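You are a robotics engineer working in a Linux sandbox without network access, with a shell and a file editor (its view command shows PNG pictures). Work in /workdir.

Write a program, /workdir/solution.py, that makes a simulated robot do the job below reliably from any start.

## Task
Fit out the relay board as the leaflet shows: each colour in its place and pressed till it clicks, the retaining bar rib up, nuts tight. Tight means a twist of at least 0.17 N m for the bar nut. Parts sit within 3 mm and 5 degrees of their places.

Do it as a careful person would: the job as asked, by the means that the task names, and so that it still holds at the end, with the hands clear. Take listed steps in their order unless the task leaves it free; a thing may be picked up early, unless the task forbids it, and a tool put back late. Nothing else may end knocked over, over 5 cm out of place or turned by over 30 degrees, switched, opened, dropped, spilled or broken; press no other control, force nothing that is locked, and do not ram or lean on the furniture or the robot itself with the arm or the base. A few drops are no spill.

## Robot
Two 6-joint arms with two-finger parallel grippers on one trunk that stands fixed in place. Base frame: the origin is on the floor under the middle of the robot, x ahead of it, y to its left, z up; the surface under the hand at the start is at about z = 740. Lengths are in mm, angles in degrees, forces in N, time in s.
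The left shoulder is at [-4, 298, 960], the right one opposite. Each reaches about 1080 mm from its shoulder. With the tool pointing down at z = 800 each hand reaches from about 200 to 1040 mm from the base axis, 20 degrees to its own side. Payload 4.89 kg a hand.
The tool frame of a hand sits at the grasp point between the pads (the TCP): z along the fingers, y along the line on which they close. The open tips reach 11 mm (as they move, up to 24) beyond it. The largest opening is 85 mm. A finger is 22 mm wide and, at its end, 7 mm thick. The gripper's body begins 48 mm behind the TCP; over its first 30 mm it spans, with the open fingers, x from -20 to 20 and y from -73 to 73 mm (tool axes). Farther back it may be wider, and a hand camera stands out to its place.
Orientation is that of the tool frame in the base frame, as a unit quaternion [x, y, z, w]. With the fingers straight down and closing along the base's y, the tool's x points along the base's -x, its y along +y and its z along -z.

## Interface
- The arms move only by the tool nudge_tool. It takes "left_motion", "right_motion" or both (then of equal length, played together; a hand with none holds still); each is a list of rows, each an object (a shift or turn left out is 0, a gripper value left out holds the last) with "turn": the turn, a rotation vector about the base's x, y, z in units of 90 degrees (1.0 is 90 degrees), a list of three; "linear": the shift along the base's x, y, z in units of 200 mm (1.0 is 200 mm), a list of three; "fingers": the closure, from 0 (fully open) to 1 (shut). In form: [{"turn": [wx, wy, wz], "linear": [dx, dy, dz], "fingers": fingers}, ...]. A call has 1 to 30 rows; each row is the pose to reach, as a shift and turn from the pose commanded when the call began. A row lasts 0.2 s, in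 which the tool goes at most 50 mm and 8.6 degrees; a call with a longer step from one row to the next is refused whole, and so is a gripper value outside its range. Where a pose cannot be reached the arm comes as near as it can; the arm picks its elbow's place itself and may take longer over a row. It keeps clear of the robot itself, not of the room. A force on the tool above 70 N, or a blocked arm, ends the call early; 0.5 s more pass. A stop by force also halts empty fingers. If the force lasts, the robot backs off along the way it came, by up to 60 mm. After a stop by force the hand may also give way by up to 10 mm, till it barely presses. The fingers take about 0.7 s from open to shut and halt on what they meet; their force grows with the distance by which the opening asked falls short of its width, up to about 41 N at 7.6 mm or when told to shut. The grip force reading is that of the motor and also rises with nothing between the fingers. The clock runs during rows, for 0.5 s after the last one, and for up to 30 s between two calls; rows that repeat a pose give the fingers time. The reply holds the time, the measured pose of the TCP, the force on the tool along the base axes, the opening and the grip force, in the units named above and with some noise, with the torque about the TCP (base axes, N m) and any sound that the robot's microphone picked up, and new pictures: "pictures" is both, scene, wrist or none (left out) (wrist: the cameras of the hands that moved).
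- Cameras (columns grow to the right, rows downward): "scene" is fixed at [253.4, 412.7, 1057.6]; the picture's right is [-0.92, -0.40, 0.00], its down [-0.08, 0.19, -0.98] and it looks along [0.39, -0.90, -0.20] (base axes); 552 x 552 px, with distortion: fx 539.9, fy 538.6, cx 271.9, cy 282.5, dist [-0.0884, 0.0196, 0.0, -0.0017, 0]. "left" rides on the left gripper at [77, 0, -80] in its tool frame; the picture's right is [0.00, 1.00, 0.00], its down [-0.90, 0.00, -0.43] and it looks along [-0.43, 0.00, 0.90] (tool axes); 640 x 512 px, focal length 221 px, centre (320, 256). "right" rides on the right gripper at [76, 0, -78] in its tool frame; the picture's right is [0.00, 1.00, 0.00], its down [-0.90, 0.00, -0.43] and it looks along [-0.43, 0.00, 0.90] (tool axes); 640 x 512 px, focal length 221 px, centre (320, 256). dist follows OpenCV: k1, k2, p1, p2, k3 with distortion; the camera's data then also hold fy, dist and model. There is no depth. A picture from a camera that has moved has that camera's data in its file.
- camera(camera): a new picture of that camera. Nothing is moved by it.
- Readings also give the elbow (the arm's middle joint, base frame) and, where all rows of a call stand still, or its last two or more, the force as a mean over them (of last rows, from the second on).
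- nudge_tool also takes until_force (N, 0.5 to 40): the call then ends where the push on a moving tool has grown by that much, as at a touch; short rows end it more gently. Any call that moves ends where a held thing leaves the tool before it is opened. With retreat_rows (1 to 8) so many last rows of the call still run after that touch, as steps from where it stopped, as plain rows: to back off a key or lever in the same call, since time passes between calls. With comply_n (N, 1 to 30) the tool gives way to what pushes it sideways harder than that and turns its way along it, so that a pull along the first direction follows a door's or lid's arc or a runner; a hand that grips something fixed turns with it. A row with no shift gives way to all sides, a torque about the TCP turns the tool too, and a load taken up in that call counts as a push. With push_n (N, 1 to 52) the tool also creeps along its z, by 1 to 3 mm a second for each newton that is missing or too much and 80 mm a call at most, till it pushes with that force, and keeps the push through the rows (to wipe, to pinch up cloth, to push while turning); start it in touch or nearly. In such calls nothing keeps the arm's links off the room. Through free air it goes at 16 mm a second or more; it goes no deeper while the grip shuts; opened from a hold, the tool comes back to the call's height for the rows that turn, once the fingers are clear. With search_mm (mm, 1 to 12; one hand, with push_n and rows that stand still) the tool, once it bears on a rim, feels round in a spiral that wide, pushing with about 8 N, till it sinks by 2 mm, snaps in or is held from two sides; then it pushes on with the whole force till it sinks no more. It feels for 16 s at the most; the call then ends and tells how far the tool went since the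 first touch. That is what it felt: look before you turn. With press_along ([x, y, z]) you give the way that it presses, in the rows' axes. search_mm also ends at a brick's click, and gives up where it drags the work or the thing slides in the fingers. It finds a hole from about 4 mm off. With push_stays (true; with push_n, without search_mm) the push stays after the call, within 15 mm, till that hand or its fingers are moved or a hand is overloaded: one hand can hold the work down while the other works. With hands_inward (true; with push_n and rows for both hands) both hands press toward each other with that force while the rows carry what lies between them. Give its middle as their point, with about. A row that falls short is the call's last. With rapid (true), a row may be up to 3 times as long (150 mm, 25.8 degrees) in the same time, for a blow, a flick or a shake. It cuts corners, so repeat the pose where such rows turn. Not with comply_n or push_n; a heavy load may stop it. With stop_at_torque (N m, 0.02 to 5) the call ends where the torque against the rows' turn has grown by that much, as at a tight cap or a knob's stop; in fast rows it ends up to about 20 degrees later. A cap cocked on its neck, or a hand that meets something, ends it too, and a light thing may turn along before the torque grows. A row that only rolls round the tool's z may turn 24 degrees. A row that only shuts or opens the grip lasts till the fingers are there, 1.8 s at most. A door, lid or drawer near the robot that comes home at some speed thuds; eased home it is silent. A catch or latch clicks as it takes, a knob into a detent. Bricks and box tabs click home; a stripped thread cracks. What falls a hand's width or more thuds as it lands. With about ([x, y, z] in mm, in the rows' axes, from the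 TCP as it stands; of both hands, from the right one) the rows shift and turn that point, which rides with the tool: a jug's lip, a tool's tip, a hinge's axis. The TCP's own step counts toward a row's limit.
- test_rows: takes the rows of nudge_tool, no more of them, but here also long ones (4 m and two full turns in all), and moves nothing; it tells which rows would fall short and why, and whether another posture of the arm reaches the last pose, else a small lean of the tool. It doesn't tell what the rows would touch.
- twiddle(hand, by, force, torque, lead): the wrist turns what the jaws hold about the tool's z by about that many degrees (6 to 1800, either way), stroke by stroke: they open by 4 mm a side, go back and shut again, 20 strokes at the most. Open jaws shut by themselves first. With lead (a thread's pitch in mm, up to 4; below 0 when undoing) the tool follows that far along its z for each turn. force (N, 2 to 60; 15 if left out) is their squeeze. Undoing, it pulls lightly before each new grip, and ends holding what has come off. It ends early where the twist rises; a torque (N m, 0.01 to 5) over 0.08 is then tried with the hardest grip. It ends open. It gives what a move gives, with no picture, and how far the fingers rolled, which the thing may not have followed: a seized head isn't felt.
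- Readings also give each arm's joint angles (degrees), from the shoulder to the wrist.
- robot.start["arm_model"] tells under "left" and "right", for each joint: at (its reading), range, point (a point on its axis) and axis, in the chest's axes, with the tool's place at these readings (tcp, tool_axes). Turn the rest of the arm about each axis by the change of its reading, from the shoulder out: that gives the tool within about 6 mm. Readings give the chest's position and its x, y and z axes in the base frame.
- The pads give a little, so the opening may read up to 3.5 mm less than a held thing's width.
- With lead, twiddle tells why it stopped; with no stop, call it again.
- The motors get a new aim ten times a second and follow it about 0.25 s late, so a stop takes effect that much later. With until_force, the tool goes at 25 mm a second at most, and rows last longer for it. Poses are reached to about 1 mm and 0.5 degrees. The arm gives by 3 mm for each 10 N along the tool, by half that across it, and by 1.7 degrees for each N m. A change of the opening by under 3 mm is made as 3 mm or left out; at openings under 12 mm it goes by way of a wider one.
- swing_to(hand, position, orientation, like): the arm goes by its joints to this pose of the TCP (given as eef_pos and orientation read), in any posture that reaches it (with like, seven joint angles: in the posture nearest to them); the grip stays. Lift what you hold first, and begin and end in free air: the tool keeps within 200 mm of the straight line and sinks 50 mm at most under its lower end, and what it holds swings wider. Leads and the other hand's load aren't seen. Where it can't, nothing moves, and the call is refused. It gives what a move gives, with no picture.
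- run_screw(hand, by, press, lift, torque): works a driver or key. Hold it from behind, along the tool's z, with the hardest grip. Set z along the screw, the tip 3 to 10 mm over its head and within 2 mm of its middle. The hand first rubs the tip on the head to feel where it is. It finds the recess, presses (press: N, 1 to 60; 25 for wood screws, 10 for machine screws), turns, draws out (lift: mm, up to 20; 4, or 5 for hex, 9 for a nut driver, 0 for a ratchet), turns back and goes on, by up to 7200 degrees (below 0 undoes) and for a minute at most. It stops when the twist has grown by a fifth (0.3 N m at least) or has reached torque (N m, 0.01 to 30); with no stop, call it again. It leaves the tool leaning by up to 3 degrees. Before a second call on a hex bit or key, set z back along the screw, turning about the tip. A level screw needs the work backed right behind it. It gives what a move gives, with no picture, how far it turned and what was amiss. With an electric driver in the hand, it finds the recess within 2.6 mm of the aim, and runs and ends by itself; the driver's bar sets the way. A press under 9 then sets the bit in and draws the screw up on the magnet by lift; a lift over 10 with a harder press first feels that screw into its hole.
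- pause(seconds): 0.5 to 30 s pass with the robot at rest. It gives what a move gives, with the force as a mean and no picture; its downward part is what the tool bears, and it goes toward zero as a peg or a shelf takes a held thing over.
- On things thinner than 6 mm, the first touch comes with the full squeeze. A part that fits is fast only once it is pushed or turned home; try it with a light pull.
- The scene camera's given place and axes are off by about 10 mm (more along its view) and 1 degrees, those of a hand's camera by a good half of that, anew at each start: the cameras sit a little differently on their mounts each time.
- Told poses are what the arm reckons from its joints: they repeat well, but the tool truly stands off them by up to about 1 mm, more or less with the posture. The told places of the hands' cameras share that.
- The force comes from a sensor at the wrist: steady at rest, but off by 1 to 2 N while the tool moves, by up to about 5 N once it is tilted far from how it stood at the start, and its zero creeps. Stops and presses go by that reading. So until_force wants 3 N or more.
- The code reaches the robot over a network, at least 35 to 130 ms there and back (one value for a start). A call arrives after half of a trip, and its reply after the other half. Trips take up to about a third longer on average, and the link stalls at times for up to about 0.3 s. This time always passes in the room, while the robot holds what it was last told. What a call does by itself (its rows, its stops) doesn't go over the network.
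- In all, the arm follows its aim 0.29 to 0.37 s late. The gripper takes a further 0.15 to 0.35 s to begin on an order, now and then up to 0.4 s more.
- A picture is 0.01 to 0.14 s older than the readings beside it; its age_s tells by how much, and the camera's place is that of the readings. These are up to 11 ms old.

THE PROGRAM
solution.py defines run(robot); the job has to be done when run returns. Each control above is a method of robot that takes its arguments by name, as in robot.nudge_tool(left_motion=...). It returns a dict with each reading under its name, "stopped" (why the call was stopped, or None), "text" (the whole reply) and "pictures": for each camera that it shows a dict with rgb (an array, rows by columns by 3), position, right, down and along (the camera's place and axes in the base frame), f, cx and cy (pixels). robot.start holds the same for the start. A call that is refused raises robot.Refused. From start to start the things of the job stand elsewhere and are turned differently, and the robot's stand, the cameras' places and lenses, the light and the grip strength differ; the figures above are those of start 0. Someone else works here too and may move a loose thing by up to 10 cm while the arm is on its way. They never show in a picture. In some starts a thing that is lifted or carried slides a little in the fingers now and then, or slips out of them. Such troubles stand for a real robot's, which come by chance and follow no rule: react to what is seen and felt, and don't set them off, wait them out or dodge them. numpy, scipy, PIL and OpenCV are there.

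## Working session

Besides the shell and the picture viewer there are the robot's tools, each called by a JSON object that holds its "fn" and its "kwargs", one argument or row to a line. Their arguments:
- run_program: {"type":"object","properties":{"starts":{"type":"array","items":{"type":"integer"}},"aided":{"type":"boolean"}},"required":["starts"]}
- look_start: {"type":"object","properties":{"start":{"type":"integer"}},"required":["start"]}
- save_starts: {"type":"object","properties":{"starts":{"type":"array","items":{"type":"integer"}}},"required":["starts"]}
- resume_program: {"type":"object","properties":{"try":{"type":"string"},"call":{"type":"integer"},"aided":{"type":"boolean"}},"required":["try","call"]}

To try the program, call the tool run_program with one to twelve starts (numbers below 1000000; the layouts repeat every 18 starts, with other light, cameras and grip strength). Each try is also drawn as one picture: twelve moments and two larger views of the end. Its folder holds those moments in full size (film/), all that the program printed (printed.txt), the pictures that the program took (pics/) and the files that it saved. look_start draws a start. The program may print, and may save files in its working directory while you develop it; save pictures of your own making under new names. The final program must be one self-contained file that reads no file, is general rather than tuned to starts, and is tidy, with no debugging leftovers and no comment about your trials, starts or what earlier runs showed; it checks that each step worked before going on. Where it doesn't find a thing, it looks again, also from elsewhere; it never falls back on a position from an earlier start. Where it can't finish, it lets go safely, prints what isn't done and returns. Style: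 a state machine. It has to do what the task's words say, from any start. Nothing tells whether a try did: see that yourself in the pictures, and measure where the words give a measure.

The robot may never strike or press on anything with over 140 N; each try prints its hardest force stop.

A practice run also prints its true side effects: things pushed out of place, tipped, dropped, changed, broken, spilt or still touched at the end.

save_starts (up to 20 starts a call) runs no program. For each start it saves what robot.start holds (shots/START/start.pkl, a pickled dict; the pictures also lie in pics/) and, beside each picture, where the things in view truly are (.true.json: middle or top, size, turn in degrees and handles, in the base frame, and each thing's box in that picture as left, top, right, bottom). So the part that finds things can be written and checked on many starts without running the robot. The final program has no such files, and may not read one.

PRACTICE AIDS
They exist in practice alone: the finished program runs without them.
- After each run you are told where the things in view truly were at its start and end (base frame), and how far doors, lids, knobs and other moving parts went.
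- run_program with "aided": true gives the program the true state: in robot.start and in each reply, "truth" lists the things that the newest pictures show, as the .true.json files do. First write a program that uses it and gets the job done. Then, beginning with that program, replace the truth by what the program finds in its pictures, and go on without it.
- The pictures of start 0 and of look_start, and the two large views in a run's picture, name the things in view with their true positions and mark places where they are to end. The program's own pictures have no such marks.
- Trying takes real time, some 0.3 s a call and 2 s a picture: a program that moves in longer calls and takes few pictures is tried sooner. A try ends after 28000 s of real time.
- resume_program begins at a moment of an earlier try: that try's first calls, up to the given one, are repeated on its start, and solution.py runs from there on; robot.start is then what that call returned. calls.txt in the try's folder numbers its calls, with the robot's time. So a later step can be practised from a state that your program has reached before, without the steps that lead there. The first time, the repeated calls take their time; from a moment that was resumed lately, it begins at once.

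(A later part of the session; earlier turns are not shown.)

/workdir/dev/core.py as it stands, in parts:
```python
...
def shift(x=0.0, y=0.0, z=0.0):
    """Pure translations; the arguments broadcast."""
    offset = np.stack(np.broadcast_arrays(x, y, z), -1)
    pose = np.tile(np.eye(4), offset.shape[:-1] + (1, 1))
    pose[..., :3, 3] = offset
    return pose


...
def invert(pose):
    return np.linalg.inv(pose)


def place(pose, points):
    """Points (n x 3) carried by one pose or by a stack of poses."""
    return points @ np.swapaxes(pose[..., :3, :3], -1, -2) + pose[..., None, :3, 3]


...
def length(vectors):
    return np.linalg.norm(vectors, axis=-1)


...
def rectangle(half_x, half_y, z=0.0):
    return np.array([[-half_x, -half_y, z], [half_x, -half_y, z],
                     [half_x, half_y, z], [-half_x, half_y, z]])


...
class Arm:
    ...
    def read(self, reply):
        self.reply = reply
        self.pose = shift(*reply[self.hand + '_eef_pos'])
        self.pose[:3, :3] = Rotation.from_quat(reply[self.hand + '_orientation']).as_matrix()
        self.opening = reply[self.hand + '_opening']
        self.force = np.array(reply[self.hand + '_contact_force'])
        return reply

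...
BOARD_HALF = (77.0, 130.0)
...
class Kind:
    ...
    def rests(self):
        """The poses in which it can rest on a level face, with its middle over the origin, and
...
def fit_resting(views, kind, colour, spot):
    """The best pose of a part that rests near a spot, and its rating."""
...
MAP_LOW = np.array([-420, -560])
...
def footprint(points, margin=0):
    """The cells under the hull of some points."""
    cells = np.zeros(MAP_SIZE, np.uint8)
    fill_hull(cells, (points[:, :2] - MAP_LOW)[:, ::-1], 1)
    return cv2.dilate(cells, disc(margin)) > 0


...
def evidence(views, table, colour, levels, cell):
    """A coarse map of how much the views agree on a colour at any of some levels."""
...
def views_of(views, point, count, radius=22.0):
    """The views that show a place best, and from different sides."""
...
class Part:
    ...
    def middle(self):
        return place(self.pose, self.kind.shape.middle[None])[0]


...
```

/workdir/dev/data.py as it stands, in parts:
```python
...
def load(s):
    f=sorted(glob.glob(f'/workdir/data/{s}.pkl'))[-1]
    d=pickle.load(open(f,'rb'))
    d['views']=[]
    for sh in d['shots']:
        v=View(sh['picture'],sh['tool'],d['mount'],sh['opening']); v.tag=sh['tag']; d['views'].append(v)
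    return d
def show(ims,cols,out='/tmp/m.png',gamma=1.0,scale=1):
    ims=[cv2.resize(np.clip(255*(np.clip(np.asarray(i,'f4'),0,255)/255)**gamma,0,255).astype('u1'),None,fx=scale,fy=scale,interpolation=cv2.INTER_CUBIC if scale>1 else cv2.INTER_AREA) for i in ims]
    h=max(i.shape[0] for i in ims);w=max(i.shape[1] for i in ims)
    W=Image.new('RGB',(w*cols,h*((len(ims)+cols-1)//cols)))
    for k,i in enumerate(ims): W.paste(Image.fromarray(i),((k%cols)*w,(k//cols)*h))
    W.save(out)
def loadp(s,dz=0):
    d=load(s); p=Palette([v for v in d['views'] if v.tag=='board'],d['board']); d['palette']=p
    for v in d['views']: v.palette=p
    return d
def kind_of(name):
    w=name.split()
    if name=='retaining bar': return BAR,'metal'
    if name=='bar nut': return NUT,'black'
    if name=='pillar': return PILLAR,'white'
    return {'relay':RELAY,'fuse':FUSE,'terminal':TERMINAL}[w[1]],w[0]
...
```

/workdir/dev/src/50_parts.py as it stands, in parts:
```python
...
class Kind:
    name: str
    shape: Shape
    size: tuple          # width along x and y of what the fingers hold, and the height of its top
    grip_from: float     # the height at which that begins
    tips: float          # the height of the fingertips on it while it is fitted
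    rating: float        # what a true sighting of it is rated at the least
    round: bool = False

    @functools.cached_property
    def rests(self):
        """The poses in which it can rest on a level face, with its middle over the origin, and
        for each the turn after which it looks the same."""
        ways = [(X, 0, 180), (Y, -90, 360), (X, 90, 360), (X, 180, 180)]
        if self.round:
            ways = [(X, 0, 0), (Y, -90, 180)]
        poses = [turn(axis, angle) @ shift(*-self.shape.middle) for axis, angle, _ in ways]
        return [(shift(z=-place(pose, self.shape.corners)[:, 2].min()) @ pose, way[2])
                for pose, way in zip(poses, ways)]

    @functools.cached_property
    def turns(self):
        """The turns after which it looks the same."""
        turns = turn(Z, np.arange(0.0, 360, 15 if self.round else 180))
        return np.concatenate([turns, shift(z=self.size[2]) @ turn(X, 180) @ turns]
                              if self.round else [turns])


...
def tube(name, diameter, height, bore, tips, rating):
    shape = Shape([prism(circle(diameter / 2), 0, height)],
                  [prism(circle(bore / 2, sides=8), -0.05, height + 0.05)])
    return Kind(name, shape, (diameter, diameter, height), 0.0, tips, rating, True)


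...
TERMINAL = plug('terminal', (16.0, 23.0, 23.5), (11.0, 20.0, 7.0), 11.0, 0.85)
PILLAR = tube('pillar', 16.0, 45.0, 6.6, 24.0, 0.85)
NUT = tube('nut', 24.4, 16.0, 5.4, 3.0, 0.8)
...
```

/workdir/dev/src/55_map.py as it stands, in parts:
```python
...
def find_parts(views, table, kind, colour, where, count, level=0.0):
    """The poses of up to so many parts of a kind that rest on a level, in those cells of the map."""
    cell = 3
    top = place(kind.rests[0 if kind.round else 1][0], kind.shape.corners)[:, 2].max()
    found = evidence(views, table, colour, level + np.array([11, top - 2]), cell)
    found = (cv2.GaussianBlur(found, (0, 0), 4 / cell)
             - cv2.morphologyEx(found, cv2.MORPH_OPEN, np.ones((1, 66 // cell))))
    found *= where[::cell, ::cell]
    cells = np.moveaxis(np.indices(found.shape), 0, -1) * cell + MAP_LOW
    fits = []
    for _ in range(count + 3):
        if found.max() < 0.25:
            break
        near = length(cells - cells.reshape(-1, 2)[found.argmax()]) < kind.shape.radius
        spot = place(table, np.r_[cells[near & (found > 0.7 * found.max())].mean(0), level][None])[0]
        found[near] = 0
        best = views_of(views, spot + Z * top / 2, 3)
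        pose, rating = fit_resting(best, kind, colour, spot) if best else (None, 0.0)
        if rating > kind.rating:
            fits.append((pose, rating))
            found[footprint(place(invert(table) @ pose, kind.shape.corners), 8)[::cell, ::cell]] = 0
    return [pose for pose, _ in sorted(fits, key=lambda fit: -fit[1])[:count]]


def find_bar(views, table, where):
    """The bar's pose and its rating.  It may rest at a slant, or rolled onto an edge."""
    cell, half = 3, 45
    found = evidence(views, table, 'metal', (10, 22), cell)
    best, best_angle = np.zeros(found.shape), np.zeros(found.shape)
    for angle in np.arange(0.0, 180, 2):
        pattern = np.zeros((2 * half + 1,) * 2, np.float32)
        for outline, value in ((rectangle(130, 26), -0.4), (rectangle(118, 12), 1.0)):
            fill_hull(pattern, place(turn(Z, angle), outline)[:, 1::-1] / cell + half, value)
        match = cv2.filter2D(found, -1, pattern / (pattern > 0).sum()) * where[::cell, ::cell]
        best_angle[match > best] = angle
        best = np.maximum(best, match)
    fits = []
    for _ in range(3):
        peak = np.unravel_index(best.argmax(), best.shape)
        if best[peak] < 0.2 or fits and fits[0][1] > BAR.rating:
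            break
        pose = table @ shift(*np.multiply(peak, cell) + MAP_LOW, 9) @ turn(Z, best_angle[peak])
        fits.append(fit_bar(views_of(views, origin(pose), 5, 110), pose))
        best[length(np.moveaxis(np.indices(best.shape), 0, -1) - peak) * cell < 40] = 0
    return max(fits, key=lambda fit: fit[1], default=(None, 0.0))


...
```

```bash
cd /workdir && cat dev/det.py dev/data.py dev/collect.py
```

```text
from data import *
import sys,collections
for s in map(int,sys.argv[1:]):
    d=loadp(s); d['board']=d['board']@shift(z=2.1); T=d['board']@shift(z=-14); m=TableMap(T)
    known=np.zeros(MAP_SIZE,np.int16); paint(known,BOARD_SHAPE,shift(z=14))
    vs=[v for v in d['views'] if v.tag in('board','survey')]
    t0=time.time()
    for v in vs: m.update(v,known)
    m.find_bounds()
    bar,q=find_bar(vs,T,m.open_top)
    where=m.open_top&~footprint(rectangle(*BOARD_HALF),3)&~footprint(place(invert(T)@bar,BAR.shape.corners),2)
    cnt=collections.Counter(t['name'] for t in d['truth'] if 'retain' not in t['name'])
    out=[];res={'retaining bar':[bar]}
    for name,n in cnt.items():
        kind,col=kind_of(name)
        fits=find_parts(vs,T,kind,col,where,n); res[name]=fits
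        if len(fits)<n: out.append(f'{name} MISSING')
        used=[]
        for pose in fits:
            mid=place(pose,kind.shape.middle[None])[0]
            t=min([t for t in d['truth'] if t['name']==name],key=lambda t:length(mid-t['centre'])); e=length((mid-t['centre'])[:2])
            dy=0 if kind.round else wrap(math.degrees(math.atan2(-pose[1,2],-pose[0,2]))-t['yaw']-(0 if kind is RELAY else 90))
            if not(e<2.5 and abs(dy)<5 and abs(abs(pose[2,2])-kind.round)<.01) or t in used: out.append(f'{name} ({e:.1f},{dy:.0f},{pose[2,2]:.0f})')
            used.append(t)
    for v in d['views']:
        if v.tag not in('board','survey','leaflet'): m.update(v,known)
    print(s,out,round(time.time()-t0),flush=True)
    pickle.dump(dict(map=m,res=res,board=d['board'],hand=d['hand']),open(f'/workdir/data/det{s}.pkl','wb'))
import sys, glob, pickle, time; sys.path.insert(0,'/workdir/dev')
from core import *
from PIL import Image
np.set_printoptions(precision=2,suppress=True,linewidth=170)
def load(s):
    f=sorted(glob.glob(f'/workdir/data/{s}.pkl'))[-1]
    d=pickle.load(open(f,'rb'))
    d['views']=[]
    for sh in d['shots']:
        v=View(sh['picture'],sh['tool'],d['mount'],sh['opening']); v.tag=sh['tag']; d['views'].append(v)
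    return d
def show(ims,cols,out='/tmp/m.png',gamma=1.0,scale=1):
    ims=[cv2.resize(np.clip(255*(np.clip(np.asarray(i,'f4'),0,255)/255)**gamma,0,255).astype('u1'),None,fx=scale,fy=scale,interpolation=cv2.INTER_CUBIC if scale>1 else cv2.INTER_AREA) for i in ims]
    h=max(i.shape[0] for i in ims);w=max(i.shape[1] for i in ims)
    W=Image.new('RGB',(w*cols,h*((len(ims)+cols-1)//cols)))
    for k,i in enumerate(ims): W.paste(Image.fromarray(i),((k%cols)*w,(k//cols)*h))
    W.save(out)
def loadp(s,dz=0):
    d=load(s); p=Palette([v for v in d['views'] if v.tag=='board'],d['board']); d['palette']=p
    for v in d['views']: v.palette=p
    return d
def kind_of(name):
    w=name.split()
    if name=='retaining bar': return BAR,'metal'
    if name=='bar nut': return NUT,'black'
    if name=='pillar': return PILLAR,'white'
    return {'relay':RELAY,'fuse':FUSE,'terminal':TERMINAL}[w[1]],w[0]
def overlay(v,kind,pose,r=34,S=4):
    c=v.project(place(pose,kind.shape.middle[None]))[0]; lo=np.round(c).astype(int)-r
    im=cv2.resize(np.pad(v.rgb,((400,400),(400,400),(0,0)))[lo[1]+400:lo[1]+400+2*r,lo[0]+400:lo[0]+400+2*r],None,fx=S,fy=S,interpolation=cv2.INTER_CUBIC)
    pts,_=kind.shape.visible_edges(place(invert(pose),v.eye[None])[0])
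    for q in (v.project(place(pose,pts))-lo+0.5)*S-0.5: cv2.circle(im,tuple(np.round(q).astype(int).tolist()),1,(255,0,255),-1)
    return im
def best_views(views,c,n=3,maxd=330):
    c=np.asarray(c,float)
    ring=c+circle(22,sides=6)
    vs=[v for v in views if v.sees(ring).all() and length(v.eye-c)<maxd]
    vs.sort(key=lambda v:length(v.eye-c)*(1+length(v.eye[:2]-c[:2])/300))
    return vs[:n]

import pickle, time
def run(robot):
    np.set_printoptions(precision=2, suppress=True, linewidth=150)
    arms = [Arm(robot, h) for h in ('right', 'left')]
    truth = {}
    for t in robot.start['truth']: truth[(t['name'], tuple(t['centre']))] = t
    board = board_guesses([a.view() for a in arms], (650, 0), 750, 754, 5.0)[0]
    if abs(heading(board)) > 100: board = board @ turn(Z, 180)
    arms.sort(key=lambda a: length(origin(board) - a.shoulder)); arm, idle = arms
    print(arm.hand, origin(board), heading(board))
    def mkspace():
        H = np.full(MAP_SIZE, 66, np.float32)
        x = np.arange(MAP_SIZE[0]) + MAP_LOW[0]
        H[:] = np.maximum(H, np.clip((x - 170) * 1.6, 0, 240)[:, None])
        return Space(board @ shift(z=-14), H, (480, -435, 2000))
    space = mkspace()
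    for spot in ([380, -420 * idle.side, 1050], [330, -330 * idle.side, 1050], [380, -200 * idle.side, 1050]):
        way = route(idle, space, idle.pose, shift(*spot) @ DOWN, 85)
        if way is not None: idle.follow(way); break
    arm.read(idle.reply)
    shots = []
    def look(target, dist, yaw, pitch, tag):
        poses, y, p, r = viewpoints(arm, target, dist, yaw + np.arange(-180, 180, 15), pitch + np.array([0, 10, 20, 30, 45]), (0, 15, -15, 30, -30))
        cost = abs(wrap(y - yaw)) / 4 + abs(p - pitch) + abs(r)
        good = space.admits(arm, poses, 85, 12)
        for k in np.flatnonzero(good)[np.argsort(cost[good])][:6]:
            way = route(arm, space, arm.pose, poses[k], 85)
            if way is not None:
                v = arm.follow(way, look=True)
                shots.append(dict(tag=tag, picture=arm.reply['pictures'][arm.hand], tool=v.tool, opening=v.opening))
                if cost[k] > 0: print(tag, 'cost', cost[k])
                return v
        print('no view', tag)
    h = heading(board)
    v = look(origin(board), 260, h, 0, 'board')
    board = board_guesses([v], origin(board), 190, 754, 2.0)[0]
    print([board_in_view(v, board @ turn(Z, a))[1] for a in (0, 180)])
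    if abs(heading(board)) > 100: board = board @ turn(Z, 180)
    board, n = board_in_view(v, board); print(n, origin(board), heading(board))
    views, boards = [v], [board]
    for yaw, pitch in ((-80, 20), (-140, 0), (0, 22), (0, -20), (80, 20), (130, 0)):
        v = look(origin(board), 205, h + yaw, pitch, 'board')
        if v:
            b, n = board_in_view(v, board, 14); print(n, origin(b))
            if n >= 4: views.append(v); boards.append(b)
    arm.mount, board, err = calibrate(views, boards, arm.mount)
    print('cal', origin(arm.mount), turn_between(arm.told_mount, arm.mount), origin(board), heading(board), err)
    space = mkspace()
    for x, y in ((-130, 0), (-130, 250), (10, 270), (140, 250), (150, 0), (140, -250), (10, -270), (-130, -250)):
        look(place(board, np.array([[x, y, -14.]]))[0], 280, h, 0 if x < 100 else 10, 'survey')
    things = sorted(truth.values(), key=lambda t: math.atan2(*(np.array(t['centre']) - origin(board))[1::-1]))
    for k, t in enumerate(things):
        look(np.array(t['centre']), 260 if 'bar' in t['name'] and 'nut' not in t['name'] else 185, h + 25 * (k % 3 - 1), 0, t['name'])
    look(place(board, np.array([[240., 0, 70]]))[0], 260, h, 45, 'leaflet')
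    pickle.dump(dict(shots=shots, mount=arm.mount, told=arm.told_mount, board=board, truth=things, hand=arm.hand), open('shots.pkl', 'wb'))
```

```bash
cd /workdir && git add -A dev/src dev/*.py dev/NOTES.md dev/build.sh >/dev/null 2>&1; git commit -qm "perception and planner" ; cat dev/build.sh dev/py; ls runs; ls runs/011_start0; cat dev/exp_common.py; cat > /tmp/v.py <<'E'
from data import *
ims=[]
for s in (0,2,7,15,9,5):
    d=load(s); v=[v for v in d['views'] if v.tag=='board'][0]; ims.append(v.rgb)
show(ims,3)
E
cp /tmp/v.py dev/v.py; dev/py dev/v.py
```

```text
#!/bin/bash
# usage: build.sh [extra.py]   -> solution.py (with the extra appended) and dev/core.py
cd /workdir
cat dev/src/*.py > dev/core.py
cat dev/core.py "$@" > solution.py
#!/bin/bash
OMP_NUM_THREADS=1 OPENBLAS_NUM_THREADS=1 PYTHONPATH=/workdir/dev:$PYTHONPATH exec python3 "$@"
002_start1
003_start0
004_start0
006_start0
007_start0
008_start15
008_start2
008_start7
009_start0
009_start1
009_start10
009_start11
009_start12
009_start13
009_start3
009_start4
009_start5
009_start6
009_start8
009_start9
010_start14
010_start16
010_start17
011_start0
012_start0
013_start0
014_start0
calls.txt
film
film.png
pics
printed.txt
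shots.pkl
solution.py

import pickle
MOUNT=np.array([[0.00351, -0.90069, -0.43442, 85.02817], [1.0, 0.0025, 0.00284, 0.83847], [-0.00141, -0.43443, 0.9007, -90.57286], [0.0, 0.0, 0.0, 1.0]])
BOARD=shift(679.29,-360.82,754)@turn(Z,-0.04)
THINGS=dict(red=(480,-373,13),p1=(488,-441,45),g1=(634,-553,16),g2=(608,-706,16),g3=(665,-604,16),grey=(714,-521,16),n1=(787,-538,16),n2=(828,-488,16),yellow=(819,-399,13),p2=(787,-343,45),b1=(829,-233,21),brown=(739,-171,13),b2=(612,-106,21),o1=(567,-181,21),o2=(485,-123,21))
def mkspace(skip=()):
    H=np.zeros(MAP_SIZE,np.float32)
    x=np.arange(MAP_SIZE[0])+MAP_LOW[0]
    H[:]=np.clip((x-170)*1.6,0,240)[:,None]
    def paint(pts,h):
        m=np.zeros(MAP_SIZE,np.uint8); fill_hull(m,(pts[:,:2]-MAP_LOW)[:,::-1],1); H[m>0]=np.maximum(H[m>0],h)
    paint(rectangle(77,130),60); paint(rectangle(12,120)+[-145,0,0],28); paint(rectangle(150,300)+[30,660,0],80)
    for k,(a,b,h) in THINGS.items():
        if k not in skip: paint(circle(22 if h==21 else 15)+[a-679.3,b+360.8,0],h)
    return Space(BOARD@shift(z=-14),H,(480,-435,2000))
class Exp:
    def __init__(s,robot):
        np.set_printoptions(precision=2, suppress=True, linewidth=150)
        s.arm=Arm(robot,'right'); s.arm.mount=MOUNT; s.shots=[]; s.robot=robot
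    def snap(s,tag):
        v=s.arm.look(); s.shots.append(dict(tag=tag,picture=s.arm.reply['pictures']['right'],tool=v.tool,opening=v.opening))
        pickle.dump(s.shots,open('shots.pkl','wb'))
    def go(s,pose,opening,skip=()):
        way=route(s.arm,mkspace(skip),s.arm.pose,pose,opening)
        if way is None: raise Trouble('no way')
        s.arm.follow(way)
    def say(s,tag):
        r=s.arm.reply
        print(tag,origin(s.arm.pose),s.arm.force,'open',s.arm.opening,'|',r['stopped'],'|',[l for l in r['text'].split('\n') if not l.startswith(('left_','right_','chest','clock'))])
    def stand_up(s,name,plug_dir,size,zt,spot,t=30):
        arm=s.arm; a,b,h=THINGS[name]
        zax=-np.array([math.cos(math.radians(plug_dir)),math.sin(math.radians(plug_dir)),0])
        part=frame(Z,np.cross(zax,Z),zax,np.array([a,b,740+h/2])-zax*size[2]/2)
        T=math.radians(t); d=np.array([-math.cos(T),0,-math.sin(T)]); e=np.array([-math.sin(T),0,math.cos(T)])
        tip=np.array([-h/2+2+11*math.sin(T),0,zt])
        grip=frame(e,np.cross(d,e),d,tip-d*tip_reach(size[1]))
        pick=part@grip
        print(name,'pick joints',arm.solve(pick)[:2])
        op=size[1]+16
        arm.set_fingers(op)
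        s.go(shift(z=40)@pick,op,[name]); s.snap(name+' above')
        arm.move(pick,5); s.say('at')
        arm.set_fingers(0); s.say('shut'); s.snap(name+' held')
        arm.move(shift(z=60)@pick); s.snap(name+' lifted')
        yaws=np.arange(0,360,15.); stands=shift(*spot,740)@turn(Z,yaws)
        ok=mkspace([name]).admits(arm,stands@grip,op,4)
        print('stand yaws',yaws[ok])
        k=np.flatnonzero(ok)[np.argmin(length(arm.solve(stands[ok]@grip)[0]-arm.solve(arm.pose)[0]))]
        print('yaw',yaws[k])
        s.go(shift(z=30)@stands[k]@grip,op,[name]); s.snap(name+' flipped')
        arm.move(shift(z=4)@stands[k]@grip,6)
        arm.call(shift(z=-np.arange(1,15)*0.5)@arm.pose,until_force=3); s.say('touch'); print('nominal',origin(stands[k]@grip))
        arm.set_fingers(op); s.say('open'); s.snap(name+' released')
        arm.move(shift(z=50)@arm.pose)
        return stands[k]
    def fit(s,name,stand,size,tipz,socket,yaw):
        arm=s.arm; op=size[1]+16
        grips=[shift(z=tipz+tip_reach(size[1]))@turn(Z,a)@DOWN for a in (0,180)]
        grip=min(grips,key=lambda g:abs(arm.solve(stand@g)[0][5]))
        s.go(shift(z=60)@stand@grip,op,[name]); s.snap(name+' over stand')
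        arm.move(stand@grip,6); arm.set_fingers(0); s.say('shut'); arm.move(shift(z=50)@arm.pose); s.snap(name+' upright in hand')
        goal=BOARD@shift(*socket.centre)@turn(Z,yaw)@shift(z=tipz+tip_reach(size[1]))@DOWN
        s.go(shift(z=50)@goal,op,[name]); s.snap(name+' over socket')
        arm.move(shift(z=9)@goal,6); print('goal',origin(goal))
        arm.call(shift(z=-np.arange(1,25)*0.5)@arm.pose,until_force=4); s.say('touch'); s.snap(name+' touch')
        arm.call([arm.pose]*5,push_n=30,search_mm=3); s.say('push'); s.snap(name+' pushed')
        arm.set_fingers(op); s.say('open'); arm.move(shift(z=60)@arm.pose); s.snap(name+' done')
def say(s,tag):
    r=s.arm.reply
    print(tag,origin(s.arm.pose),s.arm.force,np.array(r['right_torque']),'open',s.arm.opening,'|',[l[:230] for l in r['text'].split('\n') if not l.startswith(('left_','right_','chest','clock','right joints'))])
Exp.say=say
def mk2(skip=()):
    sp=mkspace1(skip); return sp
def take(s,name,x,y,z,width,yaw,op):
    arm=s.arm
    g=shift(x,y,z+tip_reach(width))@turn(Z,yaw)@DOWN
    arm.set_fingers(op); s.go(shift(z=70)@g,op,[name]); s.snap(name+' above')
    arm.move(g,6); arm.set_fingers(0); s.say('shut'); arm.move(shift(z=70)@arm.pose); s.snap(name+' lifted')
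Exp.take=takebash: git: command not found
```

View /tmp/m.png

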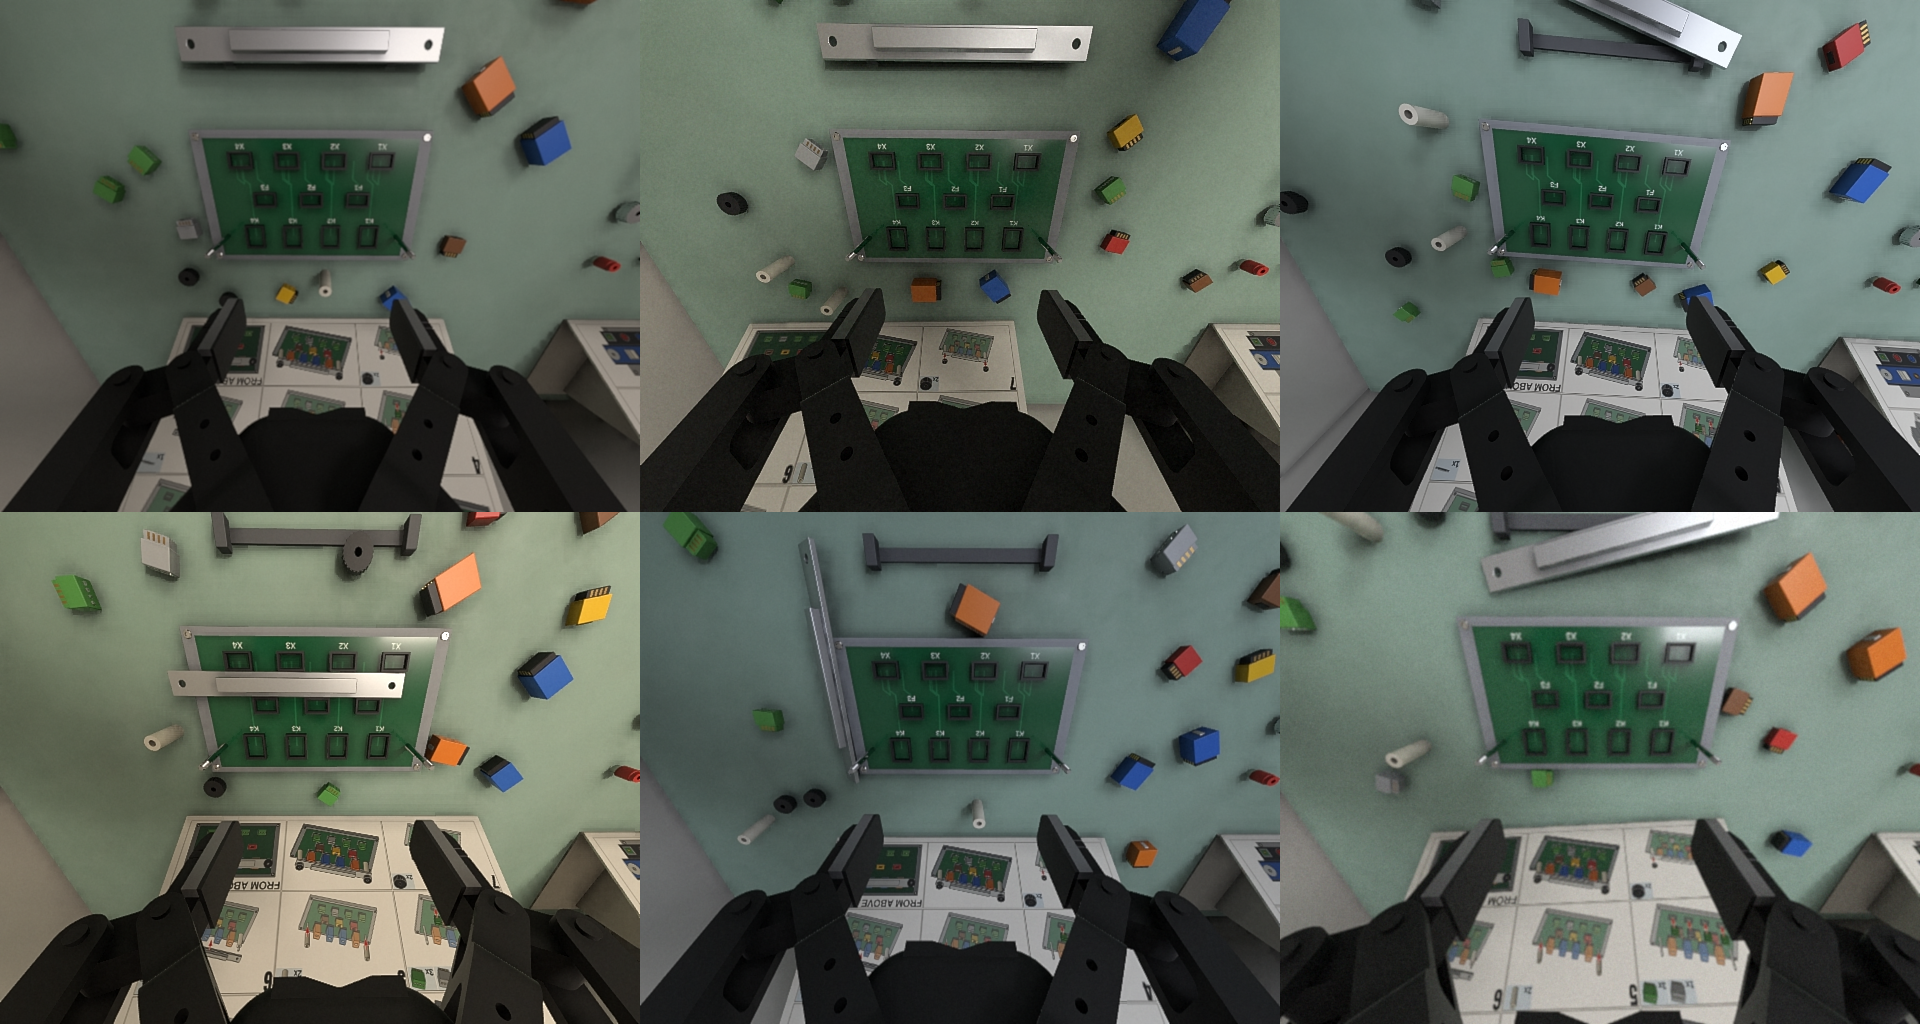

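```bash
cd /workdir && mkdir -p bak && cp -r dev/src bak/src_01 && cat > dev/det2.py <<'E'
from data import *
import core,sys,collections
def dbg(views, table, kind, colour, where, count, level=0.0):
    cell = 3
    top = place(kind.rests[0 if kind.round else 1][0], kind.shape.corners)[:, 2].max()
    found = evidence(views, table, colour, level + np.array([11, top - 2]), cell)
    found = (cv2.GaussianBlur(found, (0, 0), 4 / cell) - cv2.morphologyEx(found, cv2.MORPH_OPEN, np.ones((1, 66 // cell))))
    ims.append(np.dstack([found*255]*2+[where[::cell,::cell]*90]))
    found *= where[::cell, ::cell]
    cells = np.moveaxis(np.indices(found.shape), 0, -1) * cell + MAP_LOW
    for _ in range(count + 3):
        if found.max() < 0.2: break
        pk=found.max()
        near = length(cells - cells.reshape(-1, 2)[found.argmax()]) < kind.shape.radius
        spot = place(table, np.r_[cells[near & (found > 0.7 * found.max())].mean(0), level][None])[0]
        found[near] = 0
        best = views_of(views, spot + Z * top / 2, 3)
        pose, rating = fit_resting(best, kind, colour, spot) if best else (None, 0.0)
        print('  ',round(pk,2),spot,place(pose,kind.shape.middle[None])[0],round(rating,2))
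        if rating > kind.rating:
            found[footprint(place(invert(table) @ pose, kind.shape.corners), 8)[::cell, ::cell]] = 0
ims=[]
for a in sys.argv[1:]:
    s,name=a.split(':'); name=name.replace('_',' ')
    d=loadp(int(s)); e=pickle.load(open(f'/workdir/data/det{s}.pkl','rb')); T=e['board']@shift(z=-14)
    vs=[v for v in d['views'] if v.tag in('board','survey')]
    print(s,name,[t['centre'] for t in d['truth'] if t['name']==name])
    where=e['map'].open_top&~footprint(rectangle(*BOARD_HALF),3)
    dbg(vs,T,*kind_of(name),where,2)
show(ims,3)
E
dev/py dev/det2.py 7:pillar 8:pillar 10:pillar 15:pillar 0:blue_relay 0:green_terminal_block 2>&1 | tail -50; dev/py -c "
from data import *
print([t['name'] for t in load(0)['truth']])"
```

```text
7 pillar [[656.0, -487.0, 762.0], [782.0, -490.0, 762.0]]
   0.89 [ 959.09 -491.06  739.35] [ 940.71 -486.18  747.35] 0.5
   0.85 [664.92  93.78 739.35] [664.69  99.55 761.9 ] 0.68
   0.84 [ 656.35 -486.4   739.35] [ 656.02 -486.92  761.9 ] 1.2
   0.63 [ 926.22 -486.46  739.35] [ 928.49 -464.01  747.35] 0.87
   0.6 [ 987.93 -492.48  739.35] [ 986.08 -480.69  747.35] 0.43
8 pillar [[450.0, -593.0, 762.0], [649.0, -555.0, 762.0]]
   0.75 [565.59  92.47 740.47] [565.33  99.18 763.02] 0.67
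   0.71 [ 448.97 -594.42  740.47] [ 449.57 -592.12  763.02] 1.2
   0.63 [849.22 -98.59 740.47] [ 841.23 -106.26  748.47] 0.58
   0.62 [ 805.92 -364.94  740.47] [ 822.11 -352.95  748.47] 0.63
   0.58 [ 809.51 -514.14  740.47] [ 822.04 -497.82  748.47] 0.82
10 pillar [[757.0, -571.0, 762.0], [621.0, -249.0, 762.0]]
   0.92 [ 621.15 -246.96  739.13] [ 621.25 -248.56  761.68] 1.14
   0.88 [665.96  43.64 739.13] [665.99  51.48 761.68] 0.65
   0.74 [ 942.23 -561.56  739.13] [ 926.08 -555.98  747.13] 0.54
   0.63 [ 904.4  -548.83  739.13] [ 915.89 -533.26  747.13] 0.88
   0.61 [666.62  69.13 739.13] [667.16  57.66 747.13] 0.53
15 pillar [[571.0, -700.0, 762.0], [658.0, -529.0, 762.0]]
   0.87 [ 572.92 -700.8   739.79] [ 571.86 -700.13  762.34] 1.21
   0.87 [565.2   42.34 739.79] [566.36  39.42 762.34] 0.59
   0.75 [ 817.03 -552.62  739.79] [ 814.49 -558.06  747.79] 0.45
   0.63 [ 774.64 -392.6   739.79] [ 789.07 -389.64  747.79] 0.6
   0.6 [811.21  48.35 739.79] [823.71  72.38 747.79] 0.67
0 blue relay [[829.0, -233.0, 750.0], [612.0, -106.0, 750.0]]
   0.98 [ 828.03 -234.    739.85] [ 827.46 -233.8   750.35] 1.21
   0.98 [ 613.11 -104.56  739.85] [ 611.19 -106.39  750.35] 1.28
   0.55 [531.27 165.33 739.85] [527.89 189.29 760.1 ] 0.89
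   0.48 [ 801.95 -249.35  739.85] [ 816.59 -242.29  760.1 ] 0.67
   0.32 [ 629.49 -127.04  739.85] [ 611.36 -106.3   750.35] 1.27
0 green terminal block [[634.0, -553.0, 748.0], [608.0, -706.0, 748.0], [665.0, -604.0, 748.0]]
   0.97 [ 630.98 -547.82  739.85] [ 632.77 -551.06  747.85] 1.11
   0.96 [ 666.71 -605.13  739.85] [ 663.86 -603.14  747.85] 1.04
   0.94 [ 602.83 -704.52  739.85] [ 607.02 -705.17  747.85] 1.09
   0.37 [ 625.54 -531.18  739.85] [ 630.54 -550.82  751.6 ] 0.64
   0.34 [ 653.56 -582.08  739.85] [ 651.53 -592.36  747.85] 0.31
['red fuse plug', 'pillar', 'green terminal block', 'green terminal block', 'green terminal block', 'grey terminal block', 'bar nut', 'bar nut', 'yellow fuse plug', 'pillar', 'blue relay', 'brown fuse plug', 'blue relay', 'orange relay', 'orange relay', 'retaining bar']
```

```bash
cd /workdir && python3 - <<'E'
import re
p='dev/src/55_map.py'; s=open(p).read()
old=s[s.index("    fits = []\n    for _ in range(count + 3):"):s.index("def find_bar")]
new='''    fits = []
    for _ in range(count + 7):
        if found.max() < (0.25 if len(fits) < count else 0.6):
            break
        near = length(cells - cells.reshape(-1, 2)[found.argmax()]) < kind.shape.radius
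        spot = place(table, np.r_[cells[near & (found > 0.7 * found.max())].mean(0), level][None])[0]
        found[near] = 0
        best = views_of(views, spot + Z * top / 2, 3)
        pose, rating = fit_resting(best, kind, colour, spot) if best else (None, 0.0)
        if rating > kind.rating:
            fits.append((pose, rating))
            found[footprint(place(invert(table) @ pose, kind.shape.corners), 8)[::cell, ::cell]] = 0
    poses = []
    for pose, _ in sorted(fits, key=lambda fit: -fit[1]):
        if all(length(kind.middle(pose) - kind.middle(other)) > 14 for other in poses):
            poses.append(pose)
    return poses[:count]


'''
s=s.replace(old,new); open(p,'w').write(s)
p='dev/src/50_parts.py'; s=open(p).read()
s=s.replace('''    round: bool = False

''','''    round: bool = False

    def middle(self, pose):
        return place(pose, self.shape.middle[None])[..., 0, :]

''')
s=s.replace("PILLAR = tube('pillar', 16.0, 45.0, 6.6, 24.0, 0.85)","PILLAR = tube('pillar', 16.0, 45.0, 6.6, 24.0, 0.95)")
open(p,'w').write(s)
E
dev/build.sh; sed -i "s/^    for v in d\['views'\]:$/    m0=pickle.loads(pickle.dumps(m))\n    for v in d['views']:/; s/dict(map=m,/dict(map=m,map0=m0,/" dev/det.py
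(dev/py dev/det.py 0 1 2 3 4 5 6 7 8 > /tmp/a.txt 2>&1 &  dev/py dev/det.py 9 10 11 12 13 14 15 16 17 > /tmp/b.txt 2>&1; wait); cat /tmp/a.txt /tmp/b.txt
```

```text
0 ['bar nut (2.6,0,1)'] 26
1 [] 24
2 [] 23
3 [] 24
4 [] 29
5 [] 26
6 [] 29
7 [] 28
8 ['orange relay (0.6,-25,0)'] 27
9 [] 27
10 [] 24
11 [] 24
12 [] 24
13 [] 28
14 [] 25
15 [] 28
16 [] 28
17 [] 28
```

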